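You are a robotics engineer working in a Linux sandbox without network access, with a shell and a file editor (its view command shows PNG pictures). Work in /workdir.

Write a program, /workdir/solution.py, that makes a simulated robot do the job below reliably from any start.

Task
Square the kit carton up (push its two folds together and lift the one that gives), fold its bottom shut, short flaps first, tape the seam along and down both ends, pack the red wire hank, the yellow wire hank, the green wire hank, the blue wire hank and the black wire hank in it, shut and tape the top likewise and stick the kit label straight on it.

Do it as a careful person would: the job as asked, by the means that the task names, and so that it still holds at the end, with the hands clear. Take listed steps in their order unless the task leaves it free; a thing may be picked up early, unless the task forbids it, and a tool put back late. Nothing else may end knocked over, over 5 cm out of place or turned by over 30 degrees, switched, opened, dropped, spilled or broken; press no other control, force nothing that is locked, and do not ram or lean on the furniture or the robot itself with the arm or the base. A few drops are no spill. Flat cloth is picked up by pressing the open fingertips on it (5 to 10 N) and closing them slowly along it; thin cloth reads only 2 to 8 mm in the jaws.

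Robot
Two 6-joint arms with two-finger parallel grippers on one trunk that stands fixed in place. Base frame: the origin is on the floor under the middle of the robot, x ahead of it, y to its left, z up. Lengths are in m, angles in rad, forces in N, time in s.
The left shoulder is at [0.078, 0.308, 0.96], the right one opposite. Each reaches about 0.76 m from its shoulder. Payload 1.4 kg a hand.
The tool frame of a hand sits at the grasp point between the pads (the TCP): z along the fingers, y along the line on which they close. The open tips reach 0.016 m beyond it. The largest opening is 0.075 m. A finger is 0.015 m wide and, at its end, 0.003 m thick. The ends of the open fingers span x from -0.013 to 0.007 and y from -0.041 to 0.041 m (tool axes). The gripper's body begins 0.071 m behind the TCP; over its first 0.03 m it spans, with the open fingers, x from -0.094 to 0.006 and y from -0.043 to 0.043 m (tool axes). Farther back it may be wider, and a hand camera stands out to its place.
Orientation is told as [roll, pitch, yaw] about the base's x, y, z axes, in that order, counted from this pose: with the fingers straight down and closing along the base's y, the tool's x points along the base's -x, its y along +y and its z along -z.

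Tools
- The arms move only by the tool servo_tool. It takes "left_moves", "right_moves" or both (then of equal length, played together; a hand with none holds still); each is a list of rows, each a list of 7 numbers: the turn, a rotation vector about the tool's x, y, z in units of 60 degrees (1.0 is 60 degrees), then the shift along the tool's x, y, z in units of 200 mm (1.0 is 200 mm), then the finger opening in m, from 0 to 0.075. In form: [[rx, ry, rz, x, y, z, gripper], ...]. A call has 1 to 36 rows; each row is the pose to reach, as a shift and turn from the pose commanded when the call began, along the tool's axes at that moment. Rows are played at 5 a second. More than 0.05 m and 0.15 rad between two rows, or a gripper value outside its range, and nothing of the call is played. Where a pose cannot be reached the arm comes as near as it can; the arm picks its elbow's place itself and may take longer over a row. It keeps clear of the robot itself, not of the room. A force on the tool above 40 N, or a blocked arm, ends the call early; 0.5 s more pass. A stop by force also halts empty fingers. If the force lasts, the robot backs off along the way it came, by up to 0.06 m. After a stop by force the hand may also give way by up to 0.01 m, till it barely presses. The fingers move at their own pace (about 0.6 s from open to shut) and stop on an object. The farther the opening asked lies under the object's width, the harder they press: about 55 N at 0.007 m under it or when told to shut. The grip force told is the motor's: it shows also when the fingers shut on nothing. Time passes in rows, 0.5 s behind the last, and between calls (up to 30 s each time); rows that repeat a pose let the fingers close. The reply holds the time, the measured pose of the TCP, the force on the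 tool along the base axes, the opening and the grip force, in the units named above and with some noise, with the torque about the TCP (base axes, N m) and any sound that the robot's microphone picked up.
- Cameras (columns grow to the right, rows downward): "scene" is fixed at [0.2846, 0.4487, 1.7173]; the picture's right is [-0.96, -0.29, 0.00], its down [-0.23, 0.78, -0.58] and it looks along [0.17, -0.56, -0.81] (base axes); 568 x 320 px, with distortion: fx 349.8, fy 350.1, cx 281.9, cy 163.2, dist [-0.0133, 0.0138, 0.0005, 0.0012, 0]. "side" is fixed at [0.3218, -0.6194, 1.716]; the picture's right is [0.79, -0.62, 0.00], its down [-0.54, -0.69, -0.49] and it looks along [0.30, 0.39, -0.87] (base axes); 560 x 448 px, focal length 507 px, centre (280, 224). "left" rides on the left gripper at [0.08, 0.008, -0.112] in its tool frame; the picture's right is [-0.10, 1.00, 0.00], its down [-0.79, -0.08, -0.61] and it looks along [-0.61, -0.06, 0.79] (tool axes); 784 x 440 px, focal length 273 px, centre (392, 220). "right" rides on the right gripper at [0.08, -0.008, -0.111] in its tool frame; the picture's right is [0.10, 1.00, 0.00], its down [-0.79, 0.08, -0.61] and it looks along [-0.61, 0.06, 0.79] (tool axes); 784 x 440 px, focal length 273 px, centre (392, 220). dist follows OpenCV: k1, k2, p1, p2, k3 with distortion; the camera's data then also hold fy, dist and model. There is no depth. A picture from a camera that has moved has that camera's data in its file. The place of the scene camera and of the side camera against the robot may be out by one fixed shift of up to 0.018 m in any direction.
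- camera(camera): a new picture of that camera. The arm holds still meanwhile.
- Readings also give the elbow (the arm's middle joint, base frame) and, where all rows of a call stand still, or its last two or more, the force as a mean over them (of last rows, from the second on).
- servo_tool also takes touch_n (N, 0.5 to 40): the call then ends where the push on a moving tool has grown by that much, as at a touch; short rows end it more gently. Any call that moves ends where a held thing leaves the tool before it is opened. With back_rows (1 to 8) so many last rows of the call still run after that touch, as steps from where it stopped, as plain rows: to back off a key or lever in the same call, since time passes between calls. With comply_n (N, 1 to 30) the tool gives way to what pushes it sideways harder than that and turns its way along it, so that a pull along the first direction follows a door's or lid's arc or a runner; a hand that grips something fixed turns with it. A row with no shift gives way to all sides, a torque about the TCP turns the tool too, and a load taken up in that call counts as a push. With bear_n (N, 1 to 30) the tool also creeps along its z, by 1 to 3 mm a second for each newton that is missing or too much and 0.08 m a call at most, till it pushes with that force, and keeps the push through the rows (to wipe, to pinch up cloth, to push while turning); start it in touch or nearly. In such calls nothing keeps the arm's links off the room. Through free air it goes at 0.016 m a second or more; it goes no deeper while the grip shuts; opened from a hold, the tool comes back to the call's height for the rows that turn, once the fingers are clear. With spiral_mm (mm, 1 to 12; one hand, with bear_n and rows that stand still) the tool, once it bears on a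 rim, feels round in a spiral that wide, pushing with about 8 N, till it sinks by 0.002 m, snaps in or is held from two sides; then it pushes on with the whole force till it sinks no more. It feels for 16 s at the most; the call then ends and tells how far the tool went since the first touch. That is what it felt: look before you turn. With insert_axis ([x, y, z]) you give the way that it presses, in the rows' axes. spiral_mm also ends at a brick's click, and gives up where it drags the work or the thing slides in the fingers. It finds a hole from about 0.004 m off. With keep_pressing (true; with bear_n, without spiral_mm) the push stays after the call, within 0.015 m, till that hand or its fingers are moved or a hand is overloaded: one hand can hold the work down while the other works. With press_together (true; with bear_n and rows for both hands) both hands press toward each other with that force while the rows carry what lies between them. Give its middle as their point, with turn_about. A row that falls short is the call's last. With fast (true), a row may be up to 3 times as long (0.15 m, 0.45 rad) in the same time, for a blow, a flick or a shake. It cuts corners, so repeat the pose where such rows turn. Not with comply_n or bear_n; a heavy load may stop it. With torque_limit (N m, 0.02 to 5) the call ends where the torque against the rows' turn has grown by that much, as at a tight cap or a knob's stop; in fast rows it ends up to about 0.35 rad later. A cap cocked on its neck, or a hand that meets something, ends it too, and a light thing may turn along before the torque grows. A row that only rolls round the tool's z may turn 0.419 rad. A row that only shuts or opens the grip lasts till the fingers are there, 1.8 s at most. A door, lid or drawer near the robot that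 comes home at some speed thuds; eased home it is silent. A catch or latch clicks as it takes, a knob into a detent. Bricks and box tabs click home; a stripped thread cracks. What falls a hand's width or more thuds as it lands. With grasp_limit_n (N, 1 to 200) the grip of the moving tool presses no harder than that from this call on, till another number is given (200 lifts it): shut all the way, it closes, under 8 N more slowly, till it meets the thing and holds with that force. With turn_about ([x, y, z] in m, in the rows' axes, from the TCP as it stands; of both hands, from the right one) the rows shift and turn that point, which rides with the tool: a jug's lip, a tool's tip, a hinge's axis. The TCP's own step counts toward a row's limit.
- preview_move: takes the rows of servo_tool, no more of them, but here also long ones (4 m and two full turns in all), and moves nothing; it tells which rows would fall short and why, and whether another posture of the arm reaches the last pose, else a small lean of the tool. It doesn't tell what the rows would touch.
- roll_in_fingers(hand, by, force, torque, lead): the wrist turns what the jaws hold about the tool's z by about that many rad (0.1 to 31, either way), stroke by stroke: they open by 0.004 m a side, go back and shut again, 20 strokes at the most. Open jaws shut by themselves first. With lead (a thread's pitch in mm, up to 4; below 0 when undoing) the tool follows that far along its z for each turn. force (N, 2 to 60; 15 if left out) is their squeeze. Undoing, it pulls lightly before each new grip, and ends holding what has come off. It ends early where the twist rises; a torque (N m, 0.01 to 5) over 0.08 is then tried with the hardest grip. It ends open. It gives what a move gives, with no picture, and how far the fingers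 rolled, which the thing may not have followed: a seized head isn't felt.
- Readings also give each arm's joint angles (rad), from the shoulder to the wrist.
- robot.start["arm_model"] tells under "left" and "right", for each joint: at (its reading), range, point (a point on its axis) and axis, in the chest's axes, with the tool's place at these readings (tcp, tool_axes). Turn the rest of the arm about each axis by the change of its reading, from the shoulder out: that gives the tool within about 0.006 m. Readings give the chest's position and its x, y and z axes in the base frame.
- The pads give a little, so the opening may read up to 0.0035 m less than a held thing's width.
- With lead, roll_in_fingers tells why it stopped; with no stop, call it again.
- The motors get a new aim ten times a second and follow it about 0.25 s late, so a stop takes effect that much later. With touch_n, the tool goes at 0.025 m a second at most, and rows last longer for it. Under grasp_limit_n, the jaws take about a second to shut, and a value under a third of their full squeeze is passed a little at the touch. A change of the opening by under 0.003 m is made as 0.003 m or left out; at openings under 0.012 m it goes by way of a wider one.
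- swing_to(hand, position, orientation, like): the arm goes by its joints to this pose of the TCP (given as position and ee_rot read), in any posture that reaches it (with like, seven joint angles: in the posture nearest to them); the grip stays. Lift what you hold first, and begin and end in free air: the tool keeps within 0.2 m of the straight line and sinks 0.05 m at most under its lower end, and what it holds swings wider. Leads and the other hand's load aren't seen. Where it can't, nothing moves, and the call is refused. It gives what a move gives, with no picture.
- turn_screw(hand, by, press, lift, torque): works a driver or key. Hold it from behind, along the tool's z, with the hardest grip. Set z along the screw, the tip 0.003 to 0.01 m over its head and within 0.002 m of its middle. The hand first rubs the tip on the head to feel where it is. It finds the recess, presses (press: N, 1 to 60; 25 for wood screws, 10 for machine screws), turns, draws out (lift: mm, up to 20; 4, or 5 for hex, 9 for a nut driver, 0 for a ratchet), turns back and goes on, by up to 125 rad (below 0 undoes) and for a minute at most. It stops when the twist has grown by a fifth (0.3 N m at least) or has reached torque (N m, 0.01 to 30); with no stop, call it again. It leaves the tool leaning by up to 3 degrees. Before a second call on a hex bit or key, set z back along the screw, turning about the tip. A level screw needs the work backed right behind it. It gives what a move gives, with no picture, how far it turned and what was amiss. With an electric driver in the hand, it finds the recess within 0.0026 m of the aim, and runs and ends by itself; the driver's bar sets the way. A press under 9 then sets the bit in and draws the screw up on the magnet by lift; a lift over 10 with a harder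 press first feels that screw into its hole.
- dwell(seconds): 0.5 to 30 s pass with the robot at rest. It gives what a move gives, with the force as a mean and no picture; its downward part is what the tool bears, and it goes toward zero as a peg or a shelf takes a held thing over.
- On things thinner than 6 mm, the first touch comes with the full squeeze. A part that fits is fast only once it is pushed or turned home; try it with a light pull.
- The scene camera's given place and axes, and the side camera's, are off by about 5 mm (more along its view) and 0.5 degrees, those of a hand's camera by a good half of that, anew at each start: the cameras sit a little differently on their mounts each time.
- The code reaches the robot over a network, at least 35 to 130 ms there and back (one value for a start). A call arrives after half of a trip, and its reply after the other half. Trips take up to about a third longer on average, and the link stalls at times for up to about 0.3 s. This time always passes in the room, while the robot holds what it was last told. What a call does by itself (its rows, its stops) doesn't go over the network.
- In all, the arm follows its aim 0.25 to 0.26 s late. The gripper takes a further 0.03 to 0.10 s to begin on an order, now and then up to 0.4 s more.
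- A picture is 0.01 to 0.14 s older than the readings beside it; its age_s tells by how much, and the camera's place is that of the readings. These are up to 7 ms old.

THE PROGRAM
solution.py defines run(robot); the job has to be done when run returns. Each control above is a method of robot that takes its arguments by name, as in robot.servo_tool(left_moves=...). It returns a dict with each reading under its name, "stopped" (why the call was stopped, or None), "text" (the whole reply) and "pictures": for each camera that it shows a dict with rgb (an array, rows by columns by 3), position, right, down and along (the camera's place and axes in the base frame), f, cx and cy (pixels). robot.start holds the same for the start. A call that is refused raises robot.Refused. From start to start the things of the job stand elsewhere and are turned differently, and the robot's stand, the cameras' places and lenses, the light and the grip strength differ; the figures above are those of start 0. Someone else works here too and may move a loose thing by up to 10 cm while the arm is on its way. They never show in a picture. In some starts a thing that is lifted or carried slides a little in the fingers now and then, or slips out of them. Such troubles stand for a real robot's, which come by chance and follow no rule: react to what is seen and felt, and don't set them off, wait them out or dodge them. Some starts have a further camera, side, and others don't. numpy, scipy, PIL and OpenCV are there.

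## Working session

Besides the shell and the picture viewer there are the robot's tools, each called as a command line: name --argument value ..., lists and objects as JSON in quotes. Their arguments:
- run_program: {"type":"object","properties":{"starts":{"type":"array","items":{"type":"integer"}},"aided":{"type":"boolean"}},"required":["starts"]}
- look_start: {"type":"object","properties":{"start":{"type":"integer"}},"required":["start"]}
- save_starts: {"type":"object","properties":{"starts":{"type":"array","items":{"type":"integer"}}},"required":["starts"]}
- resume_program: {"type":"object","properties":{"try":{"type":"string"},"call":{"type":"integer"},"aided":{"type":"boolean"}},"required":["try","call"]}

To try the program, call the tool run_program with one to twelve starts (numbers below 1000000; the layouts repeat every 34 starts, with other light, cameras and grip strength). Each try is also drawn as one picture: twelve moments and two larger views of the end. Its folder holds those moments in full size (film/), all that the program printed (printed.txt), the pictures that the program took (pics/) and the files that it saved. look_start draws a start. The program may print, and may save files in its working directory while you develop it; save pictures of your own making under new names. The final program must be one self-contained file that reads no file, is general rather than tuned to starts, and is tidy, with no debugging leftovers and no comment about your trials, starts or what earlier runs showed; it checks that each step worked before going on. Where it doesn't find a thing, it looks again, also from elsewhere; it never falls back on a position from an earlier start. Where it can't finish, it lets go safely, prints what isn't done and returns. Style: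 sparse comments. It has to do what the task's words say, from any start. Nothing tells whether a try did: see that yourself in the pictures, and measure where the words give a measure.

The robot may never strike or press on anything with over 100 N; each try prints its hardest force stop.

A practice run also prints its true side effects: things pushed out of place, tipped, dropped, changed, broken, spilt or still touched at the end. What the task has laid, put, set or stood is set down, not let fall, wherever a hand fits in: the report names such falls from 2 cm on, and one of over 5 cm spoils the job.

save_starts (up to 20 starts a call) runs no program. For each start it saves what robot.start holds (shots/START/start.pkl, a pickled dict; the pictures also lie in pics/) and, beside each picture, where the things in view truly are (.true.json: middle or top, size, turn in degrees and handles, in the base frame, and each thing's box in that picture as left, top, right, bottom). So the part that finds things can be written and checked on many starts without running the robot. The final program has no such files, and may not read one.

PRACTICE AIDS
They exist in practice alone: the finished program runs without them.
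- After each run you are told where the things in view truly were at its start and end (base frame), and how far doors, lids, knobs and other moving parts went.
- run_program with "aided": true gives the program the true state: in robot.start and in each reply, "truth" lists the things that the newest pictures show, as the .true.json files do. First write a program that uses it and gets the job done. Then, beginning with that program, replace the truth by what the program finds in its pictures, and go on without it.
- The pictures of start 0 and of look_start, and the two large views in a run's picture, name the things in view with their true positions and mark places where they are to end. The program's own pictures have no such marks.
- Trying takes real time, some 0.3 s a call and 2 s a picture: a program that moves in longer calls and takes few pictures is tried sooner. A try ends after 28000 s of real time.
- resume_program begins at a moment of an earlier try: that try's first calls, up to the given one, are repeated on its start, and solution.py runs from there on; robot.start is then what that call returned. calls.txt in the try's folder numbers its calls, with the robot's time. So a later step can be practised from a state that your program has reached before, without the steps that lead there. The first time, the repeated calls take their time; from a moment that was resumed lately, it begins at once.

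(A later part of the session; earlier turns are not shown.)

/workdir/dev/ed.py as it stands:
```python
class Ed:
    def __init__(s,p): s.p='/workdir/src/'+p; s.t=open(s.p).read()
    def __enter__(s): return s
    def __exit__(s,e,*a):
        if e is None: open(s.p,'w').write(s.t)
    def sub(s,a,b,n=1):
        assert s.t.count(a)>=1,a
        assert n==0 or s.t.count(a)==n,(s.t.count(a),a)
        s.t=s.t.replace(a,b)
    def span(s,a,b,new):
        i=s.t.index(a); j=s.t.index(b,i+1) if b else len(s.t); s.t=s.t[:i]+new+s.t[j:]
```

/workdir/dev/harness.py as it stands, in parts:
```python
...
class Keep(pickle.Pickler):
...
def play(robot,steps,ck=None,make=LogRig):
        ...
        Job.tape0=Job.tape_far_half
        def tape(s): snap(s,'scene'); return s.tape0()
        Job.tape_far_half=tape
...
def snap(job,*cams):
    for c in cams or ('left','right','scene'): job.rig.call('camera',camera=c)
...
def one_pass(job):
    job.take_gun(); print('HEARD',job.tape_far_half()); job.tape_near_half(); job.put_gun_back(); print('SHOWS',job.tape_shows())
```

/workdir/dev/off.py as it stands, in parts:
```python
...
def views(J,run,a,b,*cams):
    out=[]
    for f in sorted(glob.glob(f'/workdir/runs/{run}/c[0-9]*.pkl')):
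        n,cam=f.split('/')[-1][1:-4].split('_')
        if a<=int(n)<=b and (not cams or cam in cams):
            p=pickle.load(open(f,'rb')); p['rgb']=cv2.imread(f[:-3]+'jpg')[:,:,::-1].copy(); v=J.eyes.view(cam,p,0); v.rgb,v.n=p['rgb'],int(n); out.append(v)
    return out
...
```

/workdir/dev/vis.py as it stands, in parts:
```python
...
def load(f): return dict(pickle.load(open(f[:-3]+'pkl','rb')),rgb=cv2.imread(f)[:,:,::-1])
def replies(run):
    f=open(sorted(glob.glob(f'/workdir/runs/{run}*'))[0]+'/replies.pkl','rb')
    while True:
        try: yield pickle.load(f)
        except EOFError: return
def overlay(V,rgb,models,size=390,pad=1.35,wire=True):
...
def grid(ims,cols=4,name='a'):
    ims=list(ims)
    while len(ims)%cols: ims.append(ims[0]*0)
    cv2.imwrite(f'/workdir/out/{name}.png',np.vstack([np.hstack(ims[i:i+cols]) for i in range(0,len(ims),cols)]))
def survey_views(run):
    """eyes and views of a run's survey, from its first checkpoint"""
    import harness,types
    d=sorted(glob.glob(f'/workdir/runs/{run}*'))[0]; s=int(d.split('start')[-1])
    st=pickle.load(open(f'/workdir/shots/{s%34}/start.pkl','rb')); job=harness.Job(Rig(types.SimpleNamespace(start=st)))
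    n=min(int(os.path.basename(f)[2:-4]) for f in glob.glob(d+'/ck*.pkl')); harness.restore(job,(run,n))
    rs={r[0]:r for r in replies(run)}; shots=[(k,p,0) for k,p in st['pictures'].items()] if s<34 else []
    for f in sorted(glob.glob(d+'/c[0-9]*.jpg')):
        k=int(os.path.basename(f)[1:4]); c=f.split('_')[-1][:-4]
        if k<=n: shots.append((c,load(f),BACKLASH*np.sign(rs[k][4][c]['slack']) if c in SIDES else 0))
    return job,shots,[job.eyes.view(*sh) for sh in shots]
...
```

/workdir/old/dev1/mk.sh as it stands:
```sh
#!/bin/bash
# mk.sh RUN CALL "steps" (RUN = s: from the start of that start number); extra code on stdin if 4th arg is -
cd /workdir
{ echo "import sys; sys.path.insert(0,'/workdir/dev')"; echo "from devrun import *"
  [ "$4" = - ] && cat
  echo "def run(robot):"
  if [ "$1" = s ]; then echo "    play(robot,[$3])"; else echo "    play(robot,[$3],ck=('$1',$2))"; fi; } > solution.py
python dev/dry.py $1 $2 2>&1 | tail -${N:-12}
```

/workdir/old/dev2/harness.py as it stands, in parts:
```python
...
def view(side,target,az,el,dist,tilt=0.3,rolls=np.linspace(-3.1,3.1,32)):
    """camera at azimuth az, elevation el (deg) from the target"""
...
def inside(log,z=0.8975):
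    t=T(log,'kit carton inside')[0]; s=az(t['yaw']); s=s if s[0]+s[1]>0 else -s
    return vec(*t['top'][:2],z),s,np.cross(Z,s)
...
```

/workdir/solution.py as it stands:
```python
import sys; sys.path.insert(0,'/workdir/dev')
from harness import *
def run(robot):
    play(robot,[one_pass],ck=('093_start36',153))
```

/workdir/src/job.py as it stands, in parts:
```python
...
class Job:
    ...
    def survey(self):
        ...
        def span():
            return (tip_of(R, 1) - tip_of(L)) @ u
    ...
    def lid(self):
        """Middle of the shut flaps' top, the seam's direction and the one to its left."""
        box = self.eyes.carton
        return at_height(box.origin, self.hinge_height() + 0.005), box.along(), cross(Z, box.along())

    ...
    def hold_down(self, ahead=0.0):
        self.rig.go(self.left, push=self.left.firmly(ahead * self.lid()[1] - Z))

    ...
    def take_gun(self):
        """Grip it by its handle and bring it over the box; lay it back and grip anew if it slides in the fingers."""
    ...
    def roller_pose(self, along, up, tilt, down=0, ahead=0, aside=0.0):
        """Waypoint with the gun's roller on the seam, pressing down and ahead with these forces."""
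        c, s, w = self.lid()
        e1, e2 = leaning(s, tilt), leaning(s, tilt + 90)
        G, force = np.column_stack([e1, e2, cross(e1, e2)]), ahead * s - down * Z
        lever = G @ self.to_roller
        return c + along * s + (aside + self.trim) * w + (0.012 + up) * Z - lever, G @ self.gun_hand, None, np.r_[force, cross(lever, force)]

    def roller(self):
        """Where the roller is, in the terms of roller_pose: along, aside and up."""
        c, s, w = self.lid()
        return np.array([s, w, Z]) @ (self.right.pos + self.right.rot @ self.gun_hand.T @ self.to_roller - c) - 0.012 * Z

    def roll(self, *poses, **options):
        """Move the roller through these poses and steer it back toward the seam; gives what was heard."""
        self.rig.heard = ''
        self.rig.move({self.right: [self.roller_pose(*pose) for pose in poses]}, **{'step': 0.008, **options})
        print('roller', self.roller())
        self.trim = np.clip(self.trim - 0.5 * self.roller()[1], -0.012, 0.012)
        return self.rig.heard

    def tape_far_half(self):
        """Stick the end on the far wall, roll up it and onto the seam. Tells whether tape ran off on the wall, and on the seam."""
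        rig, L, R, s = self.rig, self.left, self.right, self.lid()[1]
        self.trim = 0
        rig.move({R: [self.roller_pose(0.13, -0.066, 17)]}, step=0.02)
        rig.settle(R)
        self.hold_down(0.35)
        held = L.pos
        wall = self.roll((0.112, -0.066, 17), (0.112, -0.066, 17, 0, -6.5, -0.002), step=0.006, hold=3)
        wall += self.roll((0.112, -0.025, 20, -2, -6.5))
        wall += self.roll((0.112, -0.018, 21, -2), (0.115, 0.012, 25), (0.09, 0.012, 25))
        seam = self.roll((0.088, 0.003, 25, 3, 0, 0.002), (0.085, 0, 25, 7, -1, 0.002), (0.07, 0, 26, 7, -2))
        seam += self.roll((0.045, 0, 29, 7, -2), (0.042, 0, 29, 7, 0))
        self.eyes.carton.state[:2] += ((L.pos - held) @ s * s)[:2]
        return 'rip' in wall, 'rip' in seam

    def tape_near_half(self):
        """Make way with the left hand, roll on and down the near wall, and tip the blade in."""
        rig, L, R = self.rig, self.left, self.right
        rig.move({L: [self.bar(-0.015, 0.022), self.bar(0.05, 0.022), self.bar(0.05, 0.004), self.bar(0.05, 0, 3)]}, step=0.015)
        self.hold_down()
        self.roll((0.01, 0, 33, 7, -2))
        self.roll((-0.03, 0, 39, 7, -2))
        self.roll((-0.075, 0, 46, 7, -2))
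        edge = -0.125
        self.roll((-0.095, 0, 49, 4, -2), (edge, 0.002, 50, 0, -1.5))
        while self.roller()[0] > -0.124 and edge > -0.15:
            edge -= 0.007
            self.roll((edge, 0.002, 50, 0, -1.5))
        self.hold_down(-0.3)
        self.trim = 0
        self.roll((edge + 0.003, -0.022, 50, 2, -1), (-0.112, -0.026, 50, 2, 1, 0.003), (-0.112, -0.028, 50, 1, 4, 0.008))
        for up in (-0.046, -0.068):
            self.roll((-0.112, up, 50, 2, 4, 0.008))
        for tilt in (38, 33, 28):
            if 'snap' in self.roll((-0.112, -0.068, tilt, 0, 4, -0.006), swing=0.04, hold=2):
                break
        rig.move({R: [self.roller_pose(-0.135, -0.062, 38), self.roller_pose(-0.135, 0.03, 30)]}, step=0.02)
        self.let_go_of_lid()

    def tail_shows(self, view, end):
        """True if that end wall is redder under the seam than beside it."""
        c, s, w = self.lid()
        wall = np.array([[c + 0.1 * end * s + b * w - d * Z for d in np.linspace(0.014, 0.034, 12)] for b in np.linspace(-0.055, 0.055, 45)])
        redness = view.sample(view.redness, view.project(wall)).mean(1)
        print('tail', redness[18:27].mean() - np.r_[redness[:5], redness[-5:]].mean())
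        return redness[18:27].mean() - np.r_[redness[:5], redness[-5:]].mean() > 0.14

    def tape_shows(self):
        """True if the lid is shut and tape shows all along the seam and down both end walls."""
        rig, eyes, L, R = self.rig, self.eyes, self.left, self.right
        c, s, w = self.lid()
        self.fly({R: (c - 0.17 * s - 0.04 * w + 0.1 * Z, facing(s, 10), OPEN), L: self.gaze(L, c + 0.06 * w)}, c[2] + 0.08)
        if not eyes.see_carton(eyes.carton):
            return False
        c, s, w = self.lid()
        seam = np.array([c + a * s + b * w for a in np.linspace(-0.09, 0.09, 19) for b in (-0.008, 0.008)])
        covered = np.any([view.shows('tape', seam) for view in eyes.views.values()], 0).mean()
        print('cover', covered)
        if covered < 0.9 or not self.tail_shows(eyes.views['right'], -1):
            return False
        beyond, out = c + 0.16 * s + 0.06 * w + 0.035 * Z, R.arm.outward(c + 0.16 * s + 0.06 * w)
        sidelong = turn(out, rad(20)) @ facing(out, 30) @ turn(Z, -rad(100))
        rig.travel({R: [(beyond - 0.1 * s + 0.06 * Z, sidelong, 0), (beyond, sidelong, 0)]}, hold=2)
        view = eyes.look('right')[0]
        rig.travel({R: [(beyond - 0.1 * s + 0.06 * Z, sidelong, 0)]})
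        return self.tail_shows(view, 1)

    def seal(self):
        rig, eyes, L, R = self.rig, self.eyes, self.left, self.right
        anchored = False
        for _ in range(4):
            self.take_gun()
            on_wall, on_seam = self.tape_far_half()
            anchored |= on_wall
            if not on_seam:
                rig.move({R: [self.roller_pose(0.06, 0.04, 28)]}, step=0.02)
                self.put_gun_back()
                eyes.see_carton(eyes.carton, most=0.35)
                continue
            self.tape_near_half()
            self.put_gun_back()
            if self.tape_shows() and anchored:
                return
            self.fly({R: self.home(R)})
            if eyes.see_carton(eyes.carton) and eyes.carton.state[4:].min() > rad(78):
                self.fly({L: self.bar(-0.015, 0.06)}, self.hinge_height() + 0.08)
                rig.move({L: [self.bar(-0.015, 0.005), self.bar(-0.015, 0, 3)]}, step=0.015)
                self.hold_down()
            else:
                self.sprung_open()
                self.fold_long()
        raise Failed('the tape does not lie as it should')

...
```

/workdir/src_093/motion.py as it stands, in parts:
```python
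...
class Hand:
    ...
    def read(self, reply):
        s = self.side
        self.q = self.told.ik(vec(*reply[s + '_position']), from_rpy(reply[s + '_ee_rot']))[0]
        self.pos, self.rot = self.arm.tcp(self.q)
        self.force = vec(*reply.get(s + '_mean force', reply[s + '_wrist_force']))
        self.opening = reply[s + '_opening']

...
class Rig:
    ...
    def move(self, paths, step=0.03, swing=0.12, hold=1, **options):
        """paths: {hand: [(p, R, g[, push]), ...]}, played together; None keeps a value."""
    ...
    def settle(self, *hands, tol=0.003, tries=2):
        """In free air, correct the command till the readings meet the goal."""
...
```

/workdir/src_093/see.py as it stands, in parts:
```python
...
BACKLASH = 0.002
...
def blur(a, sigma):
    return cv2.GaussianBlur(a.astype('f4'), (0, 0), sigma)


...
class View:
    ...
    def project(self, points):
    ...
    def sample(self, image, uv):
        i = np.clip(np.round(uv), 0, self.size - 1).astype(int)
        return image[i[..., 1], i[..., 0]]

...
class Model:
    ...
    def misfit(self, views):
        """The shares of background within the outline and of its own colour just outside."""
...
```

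```bash
cd /workdir/dev; python - <<'E'
from ed import Ed
with Ed('job.py') as e:
    e.span('''    def tape_far_half(self):''','''    def tape_near_half(self):''','''    def tape_far_half(self, push):
        """Stick the end on the far wall, roll up it and onto the seam. True if tape is heard to run off there."""
        rig, box, L, R, s = self.rig, self.eyes.carton, self.left, self.right, self.lid()[1]
        self.trim = 0
        rig.move({R: [self.roller_pose(0.13, -0.066, 17)]}, step=0.02)
        rig.settle(R)
        self.hold_down(0.35)
        self.roll((0.112, -0.066, 17), (0.112, -0.066, 17, 0, -push, -0.004), step=0.006, hold=3)
        box.state[:2] += np.clip(self.roller()[0] - 0.113, -0.025, 0) * s[:2]
        held = L.pos
        self.roll((0.112, -0.032, 20, -1.5, -push))
        self.roll((0.112, -0.018, 21, -2), (0.115, 0.012, 25), (0.095, 0.012, 25))
        self.trim = 0
        heard = self.roll((0.093, 0.003, 25, 3), (0.09, 0, 25, 7, 0, 0.002), (0.07, 0, 26, 7, -2))
        heard += self.roll((0.045, 0, 29, 7, -2), (0.042, 0, 29, 7, 0))
        box.state[:2] += (L.pos - held) @ s * s[:2]
        return 'rip' in heard

''')
    e.span('''    def tail_shows(self''','''    def tape_shows(self):''','''    def tail_tint(self, view, end):
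        """How much redder that end wall is under the seam than beside it."""
        c, s, w = self.lid()
        wall = np.array([[c + 0.1 * end * s + b * w - d * Z for d in np.linspace(0.012, 0.03, 12)] for b in np.linspace(-0.05, 0.05, 41)])
        redness = view.sample(view.redness, view.project(wall)).mean(1)
        print('tail', redness[16:25].mean() - np.percentile(redness, 25))
        return redness[16:25].mean() - np.percentile(redness, 25)

''')
    e.sub("not self.tail_shows(eyes.views['right'], -1):","self.tail_tint(eyes.views['right'], -1) < 0.14:")
    e.sub("return self.tail_shows(view, 1)","return self.tail_tint(view, 1) > 0.05")
    e.sub('''        anchored = False
        for _ in range(4):
            self.take_gun()
            on_wall, on_seam = self.tape_far_half()
            anchored |= on_wall
            if not on_seam:
''','''        for push in (6, 6.5, 7, 7):
            self.take_gun()
            if not self.tape_far_half(push):
''')
    e.sub("if self.tape_shows() and anchored:","if self.tape_shows():")
s=open('harness.py').read()
s=s.replace("job.tape_far_half())","job.tape_far_half(6))").replace("def tape(s): snap(s,'scene'); return s.tape0()","def tape(s,*a): snap(s,'scene'); return s.tape0(*a)")
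open('harness.py','w').write(s)
E
grep -n "slid\|put_gun_back\|STOP\|Gun\|gun moved" ../runs/093_start59/log.txt | sed -n '8,60p' | cut -c1-190; python rep.py 093_start59 gun | tail -8
```

```text
60:#42 t71.8 slide_flat:318  L[0.316 0.014 0.963] F[6. -5. 2.] o0.0 e[0 -1 2][0 0 0] R[0.31 -0.252 0.985] F[0. -1. -4.] o0.0 e[1 -6 0][-1 -1 -2]
202:Gun  [ 0.542 -0.45 ] [352.] 46 [0.   0.15]
203:gun moved [-0.    -0.003 -0.009]
213:slid [18.  0.] [-0.097 -0.026  0.027] 39.622
248:#190 t278.4 put_gun_back:635  R[0.444 -0.464 0.882] F[1. 0. 0.] o0.0218 e[0 -2 -4][0 0 0]
249:#191 t280.0 put_gun_back:637  R[0.442 -0.463 0.785] F[0. 1. 0.] o0.0218 e[-2 -1 -1][0 0 0]
250:#192 t281.1 put_gun_back:638  R[0.446 -0.462 0.787] F[-9. 3. -0.] o0.0218 e[2 -1 1][0 0 0]
251:#193 t282.9 put_gun_back:639  R[0.449 -0.464 0.766] F[-3. -1. 4.] o0.0218 e[5 -2 2][0 -1 0]
252:#194 t284.0 put_gun_back:642  R[0.448 -0.464 0.766] F[-1. -1. -3.] o0.0218 e[4 -2 0][-1 -1 0]
253:#195 t285.6 put_gun_back:643  R[0.443 -0.461 0.763] F[0. -2. -3.] o0.0597 e[-1 0 -3][0 0 0]
254:#196 t287.4 put_gun_back:644  R[0.448 -0.463 0.889] F[-1. 0. -4.] o0.0597 e[4 -1 3][0 0 0]
277:Gun  [ 0.552 -0.455] [353.] 50 [0.  0.1]
278:gun moved [ 0.011 -0.005  0.013]
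287:slid [1. 1.] [-0.096 -0.026  0.028] 40.102
322:#246 t365.3 put_gun_back:635  R[0.465 -0.477 0.91 ] F[0. 0. 0.] o0.0 e[21 -15 24][-3 -6 0] STOP stopped in row 23 (right hand): the held thing left the tool; the commanded pose is now th
323:#247 t366.1 put_gun_back:635 swing_to R[0.465 -0.477 0.91 ] F[-0. -0. 1.] o0.0 e[0 0 0][0 0 0]
324:#248 t367.4 put_gun_back:644  R[0.444 -0.461 0.887] F[8. -6. -1.] o0.0605 e[0 1 1][0 0 0]
348:Gun  [ 0.5   -0.479] [362.] 2 [0.94 0.04]
349:Gun  [ 0.508 -0.594] [-55.] 6 [0.63 0.18]
355:Gun  [ 0.502 -0.532] [331.] 10 [0.63 0.19]
356:Gun  [ 0.508 -0.596] [-57.] 12 [0.43 0.15]
363:Gun  [ 0.501 -0.479] [361.] 2 [0.95 0.03]
364:Gun  [ 0.51  -0.593] [307.] 7 [0.64 0.14]
370:Gun  [ 0.514 -0.581] [329.] 3 [0.54 0.24]
371:Gun  [ 0.511 -0.597] [-54.] 9 [0.32 0.19]
378:Gun  [ 0.5   -0.479] [362.] 2 [0.94 0.03]
379:Gun  [ 0.506 -0.595] [-57.] 8 [0.66 0.15]
385:Gun  [ 0.504 -0.546] [336.] 2 [0.45 0.23]
386:Gun  [ 0.513 -0.572] [317.] 9 [0.21 0.24]
393:Gun  [ 0.501 -0.481] [361.] 2 [0.95 0.  ]
394:Gun  [ 0.505 -0.595] [301.] 8 [0.7  0.15]
400:Gun  [ 0.503 -0.532] [330.] 9 [0.62 0.19]
401:Gun  [ 0.508 -0.595] [-57.] 11 [0.36 0.15]
408:Gun  [ 0.504 -0.49 ] [354.] 2 [0.94 0.07]
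409:Gun  [ 0.511 -0.595] [307.] 6 [0.65 0.15]
415:Gun  [ 0.513 -0.58 ] [329.] 2 [0.5  0.31]
416:Gun  [ 0.508 -0.597] [304.] 9 [0.32 0.2 ]
424:Gun  [ 0.5   -0.479] [362.] 2 [0.94 0.03]
425:Gun  [ 0.504 -0.593] [301.] 8 [0.62 0.15]
431:Gun  [ 0.504 -0.53 ] [332.] 7 [0.6  0.21]
432:Gun  [ 0.514 -0.572] [-42.] 10 [0.18 0.28]
440:Gun  [ 0.5   -0.479] [362.] 2 [0.95 0.02]
441:Gun  [ 0.503 -0.594] [-60.] 8 [0.65 0.16]
447:Gun  [ 0.501 -0.546] [335.] 2 [0.46 0.23]
448:Gun  [ 0.508 -0.596] [303.] 9 [0.37 0.16]
454:Gun  [ 0.5   -0.479] [362.] 2 [0.95 0.02]
455:Gun  [ 0.509 -0.595] [305.] 7 [0.61 0.17]
461:Gun  [ 0.504 -0.546] [335.] 3 [0.45 0.22]
462:Gun  [ 0.512 -0.595] [-53.] 8 [0.3  0.19]
237 red tape gun [0.319, -0.129, 1.051] 3.0 91
238 red tape gun [0.259, -0.136, 1.042] 2.0 91
240 red tape gun [0.274, -0.128, 1.014] 1.0 90
241 red tape gun [0.276, -0.128, 0.995] 1.0 90
242 red tape gun [0.276, -0.129, 0.972] 0.0 89
243 red tape gun [0.301, -0.134, 0.986] 2.0 90
244 red tape gun [0.303, -0.128, 1.101] 3.0 90
246 red tape gun [0.478, -0.543, 0.786] -13.0 90
```

```bash
cd /workdir/dev; grep "^plan" ../runs/093_start{44,66}/log.txt; awk '/== fold_long/{f=1} f' ../runs/093_start44/log.txt | grep -v " cam " | cut -c1-190 | sed -n 1,42p
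```

```text
../runs/093_start44/log.txt:plan [ 0.33 -0.23  0.74] [ 0.34 -0.15  0.74] [ 0.33 -0.13  0.74] [ 0.48 -0.22  0.74]
../runs/093_start66/log.txt:plan [ 0.4  -0.22  0.74] [ 0.4  -0.13  0.74] [ 0.39 -0.1   0.74] [ 0.5  -0.22  0.74]
== fold_long
#178 t267.0 fly:100  L[0.361 0.15 1.019] F[-8. 1. -5.] o0.0 e[1 0 -1][0 0 0] R[0.4 -0.149 1.013] F[-8. -3. -5.] o0.0499 e[1 -1 -2][-1 0 0]
Carton inverted [ 0.322 -0.142] [-93.  88.  86.  -1.  85.  -7.] 195 [0.01 0.1 ]
#183 t269.3 carry_box:475  R[0.392 -0.148 0.952] F[7. 2. 2.] o0.0499 e[-2 -2 -3][0 1 0]
#184 t271.3 carry_box:476  R[0.392 -0.147 0.952] F[7. 2. 1.] o0.0025 e[-2 -1 -3][0 1 0]  | KBF=-1 LBF=92 RBF=93 C[0.247, -0.137, 0.856] yaw-93.0 tilt90
#185 t276.7 carry_box:479  R[0.466 -0.289 0.96 ] F[-10. 1. -3.] o0.0025 e[-2 3 -3][0 1 2]  | KBF=-4 LW=89 RW=89 C[0.491, -0.149, 0.857] yaw169.0 tilt87
#186 t277.7 carry_box:480  R[0.467 -0.292 0.965] F[-2. 0. -6.] o0.0025 e[-1 0 2][0 0 0]  | KBF=-6 C[0.497, -0.155, 0.857] yaw167.0 tilt85
#187 t278.8 carry_box:481  R[0.464 -0.292 0.955] F[9. 1. 5.] o0.0025 e[-4 0 0][0 1 0]  | KBF=-2 LW=87 RW=87 C[0.498, -0.153, 0.856] yaw167.0 tilt88
#188 t280.4 carry_box:482  R[0.467 -0.292 0.956] F[7. 1. 2.] o0.0396 e[-1 0 1][0 0 0]  | KBF=-4 C[0.497, -0.156, 0.856] yaw167.0 tilt90
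#189 t281.7 carry_box:483  R[0.471 -0.292 1.015] F[-8. -1. -5.] o0.0396 e[3 0 0][0 -1 0]
Carton inverted [ 0.478 -0.225] [-12.  87.  86.  -6.  83.  -2.] 143 [0.02 0.07]
#194 t285.4 fly:100  L[0.502 -0.107 1.046] F[6. -4. 5.] o0.0 e[5 -4 -3][0 -1 0] R[0.446 -0.346 1.049] F[-11. 5. -8.] o0.0 e[0 -2 0][-1 0 0]
Carton inverted [ 0.48  -0.228] [-12.  87.  86.  -5.  83.  -5.] 124 [0.12 0.11]
#199 t288.0 fold_pair:502  L[0.495 -0.115 1.041] F[-4. 4. 0.] o0.0 e[0 2 2][0 0 0] R[0.45 -0.338 1.037] F[-1. -1. 4.] o0.0 e[0 0 -2][0 1 0]
#200 t289.6 fold_pair:507  L[0.492 -0.125 0.966] F[-8. 8. -2.] o0.0 e[-1 2 -3][1 1 0] R[0.451 -0.328 0.969] F[8. -5. 2.] o0.0 e[-1 -1 0][0 0 0]
#201 t290.7 fold_pair:508  L[0.491 -0.124 0.967] F[6. -3. -0.] o0.0 e[-2 2 -2][0 1 0]
#202 t291.7 fold_pair:508  L[0.491 -0.125 0.962] F[-15. 10. -4.] o0.0 e[-2 1 -7][1 1 0]
#203 t294.1 fold_pair:511  L[0.477 -0.167 0.96 ] F[-6. 14. 3.] o0.0 e[-8 0 -6][2 2 0] R[0.46 -0.285 0.966] F[8. -10. 6.] o0.0 e[0 2 -1][0 0 0]  | FBF=30 KBF=19 C[0.499, -0.156, 0.856] yaw167
#204 t296.3 fold_pair:511  L[0.473 -0.184 0.939] F[-8. 13. 3.] o0.0 e[-8 1 -17][2 2 0] R[0.464 -0.267 0.956] F[4. -7. 6.] o0.0 e[0 1 0][0 0 0]  | FBF=63 KBF=40 C[0.5, -0.154, 0.856] yaw167.0
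#205 t298.6 fold_pair:511  L[0.471 -0.198 0.913] F[-8. 9. 5.] o0.0 e[-7 0 -26][2 2 0] R[0.467 -0.254 0.931] F[0. -4. 7.] o0.0 e[1 1 -8][0 1 0]  | FBF=90 KBF=74 C[0.5, -0.156, 0.856] yaw167.0
#206 t300.8 fold_pair:516  L[0.494 -0.125 0.982] F[1. -3. -3.] o0.0 e[1 1 3][0 0 0]  | FBF=46 C[0.5, -0.154, 0.856] yaw167.0 tilt90
#207 t302.5 fold_pair:511  R[0.468 -0.25 0.917] F[5. -3. 16.] o0.0 e[0 0 -1][1 1 -1]  | KBF=90 KTF=-1
Carton inverted [ 0.484 -0.226] [-13.  84.  88.  90.  80.  -4.] 75 [0.2  0.08]
#212 t305.2 fold_pair:507  L[0.498 -0.125 0.969] F[-4. 1. 1.] o0.0 e[-1 -1 0][0 0 0]  | C[0.5, -0.152, 0.856] yaw167.0 tilt90
#213 t307.5 fold_pair:511  L[0.468 -0.182 0.951] F[-8. 10. -0.] o0.0 e[-23 -17 -16][0 3 -3]  | FBF=54
#214 t309.1 fold_pair:516  L[0.502 -0.124 0.956] F[0. -0. -1.] o0.0 e[3 0 -23][1 2 0]  | FBF=46
Carton inverted [ 0.48  -0.223] [-14.  87.  88.  86.  80.  -5.] 64 [0.21 0.17]
#219 t311.7 fold_pair:507  L[0.498 -0.12 0.951] F[-6. 3. -2.] o0.0 e[1 1 -18][1 1 0]
#220 t312.7 fold_pair:508  L[0.497 -0.12 0.953] F[2. 1. -5.] o0.0 e[0 1 -16][1 1 0]
#221 t313.8 fold_pair:508  L[0.498 -0.12 0.978] F[-0. -0. -5.] o0.0 e[1 1 9][0 -1 0]
#222 t315.8 fold_pair:511  L[0.461 -0.181 0.958] F[6. -3. 1.] o0.0 e[-26 -19 -9][0 2 -3]  | FBF=50
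#223 t317.5 fold_pair:516  L[0.495 -0.12 0.981] F[11. -8. 1.] o0.0 e[-1 1 2][0 1 0]  | FBF=46
Carton inverted [ 0.484 -0.225] [-13.  84.  82.  87.  80.  -6.] 71 [0.2  0.15]
#228 t320.0 fold_pair:507  L[0.503 -0.123 0.973] F[-9. 6. -2.] o0.0 e[2 0 4][0 0 0]
#229 t321.1 fold_pair:508  L[0.5 -0.12 0.96] F[-5. 2. -5.] o0.0 e[-1 3 -9][1 1 0]
#230 t322.1 fold_pair:508  L[0.501 -0.121 0.964] F[1. -0. -3.] o0.0 e[1 1 -5][0 1 0]
#231 t324.4 fold_pair:511  L[0.468 -0.18 0.951] F[-11. 12. -1.] o0.0 e[-23 -17 -16][0 3 -3]  | FBF=53
#232 t326.0 fold_pair:516  L[0.502 -0.122 0.959] F[-0. -1. -1.] o0.0 e[2 0 -20][1 2 0]  | FBF=46
Carton inverted [ 0.484 -0.223] [-14.  83.  79.  86.  80. -11.] 60 [0.19 0.15]
#237 t330.3 fold_pair:523  L[0.505 -0.103 1.057] F[-3. 1. -6.] o0.0 e[-2 -1 8][0 -1 0] R[0.449 -0.341 1.049] F[-10. 5. -5.] o0.0 e[1 0 0][0 0 0]  | KBF=53 KTF=2 C[0.492, -0.172, 0.856] yaw16
#238 t333.2 fly:100  L[0.376 -0.042 1.042] F[9. -9. 6.] o0.0 e[-1 0 1][0 0 0] R[0.329 -0.295 1.042] F[3. -1. 4.] o0.0 e[0 1 1][0 0 1]
Carton inverted [ 0.473 -0.241] [-13.  87.  79.  54.  83.  46.] 145 [0.11 0.08]
```

```bash
cd /workdir/dev; awk '/== fold_long/{f=1} f' ../runs/093_start44/log.txt | grep -v " cam " | cut -c1-150 | sed -n '43,200p' | grep "^Carton\|carry_box:4[78]" | head -44
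```

```text
Carton inverted [ 0.472 -0.24 ] [-13.  87.  79.  55.  86.  47.] 145 [0.01 0.13]
#248 t343.0 carry_box:475  R[0.468 -0.274 0.947] F[-2. -1. 8.] o0.0499 e[1 -8 16][-2 0 1]  | FBF=70 KBF=73 C[0.493, -0.169, 0.856] yaw167.0 tilt90
#249 t345.0 carry_box:476  R[0.468 -0.271 0.935] F[-2. -2. 5.] o0.0 e[2 -5 4][-1 1 1]  | FBF=59 KBF=63 C[0.492, -0.171, 0.856] yaw167.0 tilt90
#250 t348.4 carry_box:479  R[0.474 -0.247 0.943] F[-1. -3. 2.] o0.0 e[-2 -7 4][-2 1 0]  | FBF=52 KBF=58 C[0.496, -0.153, 0.856] yaw167.0 tilt90
#251 t349.4 carry_box:480  R[0.478 -0.24 0.943] F[-11. -9. 1.] o0.0 e[2 0 4][-1 -1 0]  | C[0.499, -0.147, 0.856] yaw167.0 tilt90
#252 t350.5 carry_box:480  R[0.477 -0.24 0.943] F[2. 3. 6.] o0.0 e[2 0 4][-1 0 1]
#253 t351.5 carry_box:481  R[0.474 -0.243 0.936] F[3. 1. 6.] o0.0 e[-1 -2 5][-1 1 1]  | FBF=58 KBF=62 C[0.498, -0.145, 0.856] yaw167.0 tilt90
#254 t353.1 carry_box:482  R[0.473 -0.245 0.938] F[-0. -1. 6.] o0.0394 e[-2 -4 7][-2 2 1]  | FBF=72 KBF=73 C[0.505, -0.132, 0.856] yaw166.0 tilt90
#255 t354.6 carry_box:483  R[0.476 -0.24 0.997] F[1. -0. -2.] o0.04 e[0 1 6][1 -1 0]  | FBF=46 KBF=53
Carton inverted [ 0.482 -0.201] [-15.  88.  80.  55.  84.  45.] 103 [0.02 0.06]
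Carton inverted [ 0.482 -0.202] [-15.  88.  82.  52.  78.  43.] 111 [0.02 0.19]
#265 t359.8 carry_box:475  R[0.474 -0.238 0.949] F[-5. -4. 6.] o0.0495 e[-1 -9 15][-2 0 1]  | FBF=64 KBF=69
#266 t361.9 carry_box:476  R[0.476 -0.234 0.937] F[-1. -2. 5.] o0.0 e[1 -6 3][-1 1 1]  | FBF=53 KBF=60
#267 t365.7 carry_box:479  R[0.474 -0.251 0.942] F[12. 10. 2.] o0.0 e[1 1 1][0 0 0]  | FBF=47 KBF=54 C[0.503, -0.139, 0.856] yaw167.0 tilt90
#268 t366.7 carry_box:481  R[0.473 -0.251 0.935] F[9. 9. 4.] o0.0 e[0 1 1][0 0 1]  | FBF=52 KBF=60
#269 t369.2 carry_box:482  R[0.47 -0.257 0.941] F[0. -0. 1.] o0.0398 e[-3 -5 8][-2 2 1]  | FBF=63 KBF=69 C[0.505, -0.131, 0.856] yaw166.0 tilt89
#270 t370.6 carry_box:483  R[0.473 -0.253 0.997] F[-0. -2. -3.] o0.04 e[0 -1 4][0 -1 0]  | FBF=46 KBF=53
Carton inverted [ 0.483 -0.201] [-14.  89.  83.  56.  83.  45.] 151 [0.02 0.1 ]
Carton inverted [ 0.483 -0.201] [-14.  88.  84.  53.  85.  46.] 116 [0.02 0.09]
#280 t375.9 carry_box:475  R[0.475 -0.236 0.95 ] F[-11. -9. 3.] o0.0496 e[-1 -9 17][-3 1 1]  | FBF=64 KBF=68
#281 t378.0 carry_box:476  R[0.473 -0.234 0.939] F[-4. -3. 3.] o0.0 e[-3 -6 6][-2 2 0]  | FBF=51 KBF=58
#282 t381.6 carry_box:479  R[0.474 -0.252 0.942] F[2. 2. -0.] o0.0 e[0 0 1][0 1 0]  | FBF=48 KBF=54 C[0.503, -0.138, 0.856] yaw167.0 tilt90
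#283 t382.6 carry_box:481  R[0.472 -0.252 0.932] F[4. 4. 6.] o0.0 e[-1 -1 0][0 1 1]  | FBF=55 KBF=61
#284 t384.2 carry_box:482  R[0.469 -0.262 0.935] F[5. 4. 6.] o0.0396 e[-4 -10 2][-2 3 1]  | FBF=67 KBF=72 C[0.506, -0.132, 0.856] yaw167.0 tilt90
#285 t385.7 carry_box:483  R[0.474 -0.251 0.997] F[8. 6. 3.] o0.04 e[0 0 4][0 -1 0]  | FBF=46 KBF=53
Carton inverted [ 0.485 -0.2  ] [-12.  88.  85.  51.  85.  45.] 128 [0.02 0.09]
Carton inverted [ 0.485 -0.2  ] [-13.  88.  84.  55.  85.  44.] 135 [0.02 0.09]
#295 t391.0 carry_box:475  R[0.479 -0.235 0.948] F[-2. -0. 8.] o0.0495 e[-1 -10 17][-2 1 1]  | FBF=68 KBF=70
#296 t393.1 carry_box:476  R[0.48 -0.233 0.935] F[3. 2. 7.] o0.0 e[1 -8 3][-2 1 0]  | FBF=59 KBF=63
#297 t396.8 carry_box:479  R[0.474 -0.25 0.94 ] F[-10. -6. -2.] o0.0 e[1 0 1][0 0 0]  | FBF=50 KBF=57 C[0.503, -0.139, 0.856] yaw168.0 tilt90
#298 t397.8 carry_box:481  R[0.474 -0.252 0.934] F[2. 2. 6.] o0.0 e[1 -1 3][0 0 0]  | FBF=54 KBF=61
#299 t399.6 carry_box:482  R[0.469 -0.261 0.937] F[3. 2. 7.] o0.0394 e[-3 -10 6][-2 3 0]  | FBF=68 KBF=72 C[0.506, -0.131, 0.856] yaw167.0 tilt89
#300 t401.1 carry_box:483  R[0.473 -0.249 0.995] F[-0. -2. -3.] o0.04 e[0 2 4][1 -1 0]  | FBF=46 KBF=53
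Carton inverted [ 0.485 -0.202] [-13.  88.  85.  55.  84.  46.] 106 [0.01 0.08]
Carton inverted [ 0.485 -0.2  ] [-13.  87.  84.  55.  86.  46.] 132 [0.02 0.1 ]
#310 t406.4 carry_box:475  R[0.479 -0.235 0.948] F[0. 0. 8.] o0.0495 e[0 -9 16][-2 0 1]  | FBF=68 KBF=70
#311 t408.4 carry_box:476  R[0.48 -0.232 0.935] F[-3. -3. 5.] o0.0 e[2 -7 4][-2 1 0]  | FBF=59 KBF=63
#312 t412.3 carry_box:479  R[0.474 -0.25 0.94 ] F[-4. -2. -1.] o0.0 e[2 1 1][0 0 0]  | FBF=49 KBF=58 C[0.502, -0.139, 0.856] yaw168.0 tilt90
#313 t413.3 carry_box:481  R[0.473 -0.252 0.934] F[2. 4. 6.] o0.0 e[0 -2 3][-1 0 0]  | FBF=55 KBF=62
#314 t415.1 carry_box:482  R[0.469 -0.26 0.937] F[1. 0. 6.] o0.0394 e[-3 -10 6][-2 3 0]  | FBF=69 KBF=73 C[0.505, -0.131, 0.856] yaw167.0 tilt89
#315 t416.6 carry_box:483  R[0.473 -0.248 0.995] F[-1. -2. -4.] o0.04 e[1 2 4][0 -1 0]  | FBF=46 KBF=53
Carton inverted [ 0.484 -0.2  ] [-13.  87.  86.  56.  86.  44.] 100 [0.02 0.08]
Carton inverted [ 0.483 -0.199] [-14.  88.  84.  54.  87.  44.] 134 [0.02 0.09]
#325 t421.8 carry_box:475  R[0.476 -0.233 0.95 ] F[-11. -9. 2.] o0.0495 e[0 -8 19][-3 0 1]  | FBF=65 KBF=68
```

```bash
cd /workdir/dev; awk '/== fold_long/{f=1} f' ../runs/093_start66/log.txt | grep -v " cam " | cut -c1-175 | sed -n '1,34p' | grep -v "carry_box:47[56]\|:508"
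```

```text
== fold_long
#320 t388.7 fly:100  L[0.361 0.15 1.021] F[-1. -2. 4.] o0.0 e[1 0 1][0 0 0] R[0.472 -0.127 1.012] F[-14. -6. -8.] o0.0503 e[2 3 -3][0 0 0]
Carton inverted [ 0.396 -0.125] [-91.  90.  86.   0.  87.  -8.] 185 [0.05 0.06]
#327 t398.1 carry_box:479  R[0.486 -0.291 0.959] F[-11. 1. -5.] o0.0026 e[-1 3 -4][0 1 0]  | C[0.517, -0.149, 0.858] yaw166.0 tilt86
#328 t399.1 carry_box:480  R[0.486 -0.293 0.961] F[3. 2. -3.] o0.0026 e[-1 0 -2][0 1 0]  | C[0.517, -0.151, 0.858] yaw167.0 tilt86
#329 t400.0 carry_box:481  R[0.483 -0.292 0.951] F[10. 0. 4.] o0.0026 e[-4 1 -4][0 1 0]  | KBF=-1 LW=87 RW=87 C[0.516, -0.149, 0.857] yaw167.0 tilt89
#330 t401.6 carry_box:482  R[0.487 -0.292 0.951] F[8. 1. 2.] o0.0396 e[0 1 -4][0 0 0]  | KBF=-5
#331 t402.9 carry_box:483  R[0.489 -0.293 1.013] F[-12. -0. -6.] o0.0396 e[2 0 -2][0 0 0]
Carton inverted [ 0.495 -0.219] [-12.  87.  86.  -7.  86.   2.] 202 [0.02 0.05]
#336 t406.4 fly:100  L[0.508 -0.099 1.039] F[-14. 9. -6.] o0.0 e[-6 -2 -10][1 2 0] R[0.464 -0.339 1.052] F[10. -4. 4.] o0.0 e[2 -2 3][0 0 0]  | FTF=1
Carton inverted [ 0.495 -0.219] [-13.  87.  86.  -5.  86.  -1.] 156 [0.05 0.06]
#341 t408.7 fold_pair:502  L[0.512 -0.106 1.035] F[-15. 10. -7.] o0.0 e[-2 1 -3][0 1 0] R[0.464 -0.327 1.037] F[10. -6. 5.] o0.0 e[1 0 -2][0 0 0]
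#342 t410.3 fold_pair:507  L[0.51 -0.116 0.965] F[-7. 6. -0.] o0.0 e[-2 1 -4][0 1 0] R[0.466 -0.319 0.968] F[6. -4. 3.] o0.0 e[1 -2 -1][0 0 0]
#345 t414.6 fold_pair:511  L[0.505 -0.146 0.951] F[-9. 18. 0.] o0.0 e[3 11 -16][3 2 1] R[0.474 -0.278 0.963] F[7. -9. 4.] o0.0 e[0 -1 -3][0 0 0]  | FBF=16 KBF=22 KTF=3 C[0.525
#346 t416.8 fold_pair:511  L[0.512 -0.158 0.941] F[2. 10. 7.] o0.0 e[15 17 -15][3 0 3] R[0.477 -0.268 0.949] F[-4. -7. 5.] o0.0 e[-1 -9 -7][-2 1 -1]  | FBF=22 FTF=-1 KBF=48 C[
#347 t419.0 fold_pair:516  L[0.504 -0.113 0.98 ] F[16. -12. 4.] o0.0 e[-7 4 1][1 1 0]  | FBF=8 FTF=2 KBF=38 KTF=-1 C[0.524, -0.13, 0.856] yaw164.0 tilt90
#348 t420.5 fold_pair:511  R[0.482 -0.239 0.937] F[-1. -2. 10.] o0.0 e[0 6 -2][1 0 0]  | KBF=62
#349 t422.1 fold_pair:511  R[0.483 -0.236 0.915] F[3. -2. 13.] o0.0 e[0 3 -3][1 1 0]  | KBF=90 KTF=1 C[0.524, -0.132, 0.856] yaw164.0 tilt90
Carton inverted [ 0.501 -0.2  ] [-15.  85.  87.  90.  86.   7.] 131 [0.04 0.2 ]
#354 t424.3 fold_pair:507  L[0.517 -0.098 0.958] F[-13. 7. -3.] o0.0 e[-5 1 -11][1 1 0]
#357 t428.4 fold_pair:511  L[0.506 -0.137 0.956] F[-11. 16. -1.] o0.0 e[-4 2 -11][1 1 0]  | FBF=23 KTF=3 C[0.523, -0.134, 0.856] yaw164.0 tilt90
#358 t430.3 fold_pair:511  L[0.504 -0.155 0.943] F[-5. 11. 5.] o0.0 e[-1 2 -13][1 1 0]  | FBF=50
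#359 t432.5 fold_pair:511  L[0.493 -0.175 0.914] F[-4. 6. 6.] o0.0 e[-9 -5 -25][2 2 0]  | FBF=90 FTF=-1
#360 t434.9 fold_pair:516  L[0.525 -0.102 0.988] F[14. -9. 3.] o0.0 e[4 -2 9][-1 -2 0]  | FBF=45 KTF=1 C[0.524, -0.132, 0.856] yaw164.0 tilt90
Carton inverted [ 0.501 -0.203] [-18.  85.  87.  88.  86.   8.] 73 [0.21 0.16]
#365 t437.1 fold_pair:507  L[0.525 -0.104 0.969] F[16. -11. 3.] o0.0 e[-1 -1 0][0 0 0]
#366 t439.0 fold_pair:511  L[0.487 -0.157 0.949] F[-16. 14. -3.] o0.0 e[-26 -15 -18][0 4 -3]  | FBF=54
#367 t440.6 fold_pair:516  L[0.523 -0.102 0.952] F[-6. 4. -4.] o0.0 e[-3 1 -27][1 3 -1]  | FBF=45
```

```bash
cd /workdir/dev; cat > t68.py <<'E'
from vis import *
import harness,types,io,contextlib
run=sys.argv[1]; d=sorted(glob.glob(f'/workdir/runs/{run}*'))[0]; s=int(d.split('start')[-1])
st=pickle.load(open(f'/workdir/shots/{s%34}/start.pkl','rb')); job=harness.Job(Rig(types.SimpleNamespace(start=st))); E=job.eyes
rs={r[0]:r for r in replies(run)}; shots=[]
for f in sorted(glob.glob(d+'/c[0-9]*.jpg')):
    k=int(os.path.basename(f)[1:4]); c=f.split('_')[-1][:-4]
    if k<=18: shots.append((c,load(f),BACKLASH*np.sign(rs[k][4][c]['slack']) if c in SIDES else 0))
E.fixed=sorted({s[0] for s in shots}-set(SIDES)); print(E.survey(shots),E.tint)
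ims=[]
for sh in shots:
    V=E.view(*sh); uv=V.project(E.label.origin+.075*Z)
    if not V.inside(uv,10): continue
    rgb=blur(sh[1]['rgb'],.8); lg=np.log(rgb+4); x,y=uv.astype(int)
    print(sh[0],np.round([V.redness[y,x],lg[y,x,2]-lg[y,x,1]-V.tint[1],V.bright[y,x]],2),rgb[y,x].round(),np.round(E.label.misfit([V]),2))
    ims.append(overlay(V,sh[1]['rgb'],[E.label],200,2))
grid(ims,6)
E
python t68.py 093_start37
```

```text
survey 0.741
Carton lying [ 0.519 -0.338] [-57.   1.  -0.   0.   0.   0.] 689 [0. 0.]
Gun  [ 0.655 -0.619] [-2.] 103 [0.   0.04]
Label  [ 0.629 -0.013] [25.] 54 [0.49 0.02]
False {'left': array([ -0.122,  -0.037, 179.722], dtype=float32), 'right': array([  0.089,  -0.169, 172.615], dtype=float32), 'scene': array([ -0.031,  -0.091, 165.545], dtype=float32), 'side': array([ -0.011,  -0.097, 148.417], dtype=float32)}
left [-0.04  0.05  1.39] [212. 249. 253.] [0.46 0.  ]
right [-0.22 -0.22  0.05] [7. 9. 5.] [0.19 0.03]
left [-0.18  0.21  0.06] [ 8. 12. 14.] [0.5 0.5]
right [-0.1   0.11  1.44] [246. 249. 234.] [0.53 0.03]
left [-0.    0.04  1.38] [219. 249. 250.] [0.66 0.  ]
left [-0.02  0.04  1.41] [220. 254. 255.] [0.7  0.03]
right [0.05 0.21 0.01] [2. 1. 2.] [0.34 0.05]
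right [-0.09  0.1   1.43] [245. 246. 231.] [0.2  0.02]
scene [-0.06  0.08  1.39] [209. 230. 228.] [0.09 0.03]
side [-0.03  0.09  1.42] [202. 210. 209.] [0.1  0.05]
```

View /workdir/out/a.png

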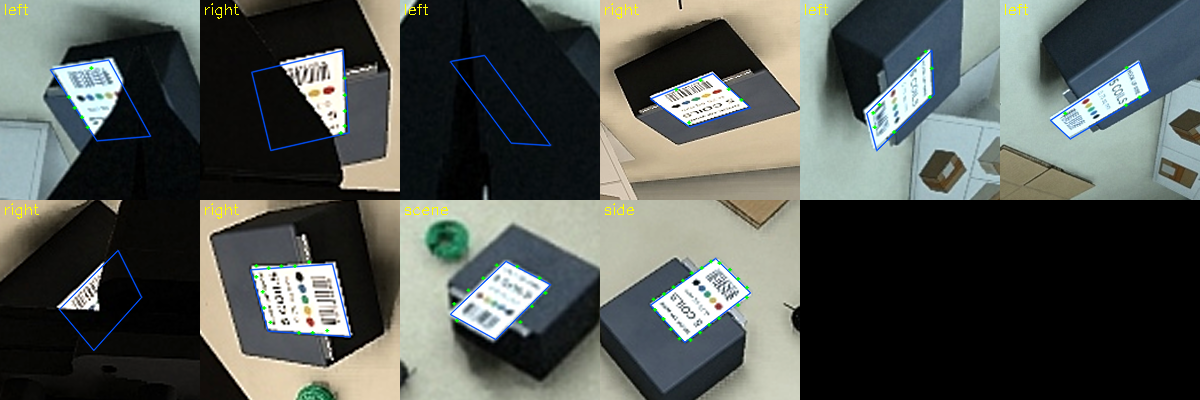

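```bash
cd /workdir; ls; wc -l src/*.py; cat dev/mk.sh
```

```text
dev
old
out
pics
runs
shots
solution.py
src
src_085
src_086
src_090
src_091
src_093
start0
 1008 src/job.py
  163 src/kin.py
  193 src/motion.py
  606 src/see.py
 1970 total
#!/bin/bash
# mk.sh RUN CALL "steps" [-]  (RUN = s: from the start); extra code on stdin if the last arg is -
cd /workdir
{ echo "import sys; sys.path.insert(0,'/workdir/dev')"; echo "from harness import *"
  [ "${@: -1}" = - ] && cat
  echo "def run(robot):"
  if [ "$1" = s ]; then echo "    play(robot,[$2])"; else echo "    play(robot,[$3],ck=('$1',$2))"; fi; } > solution.py
python -c "import solution" && python -m pyflakes src/job.py 2>/dev/null | grep -v "import \*\|may be undefined"; true
```

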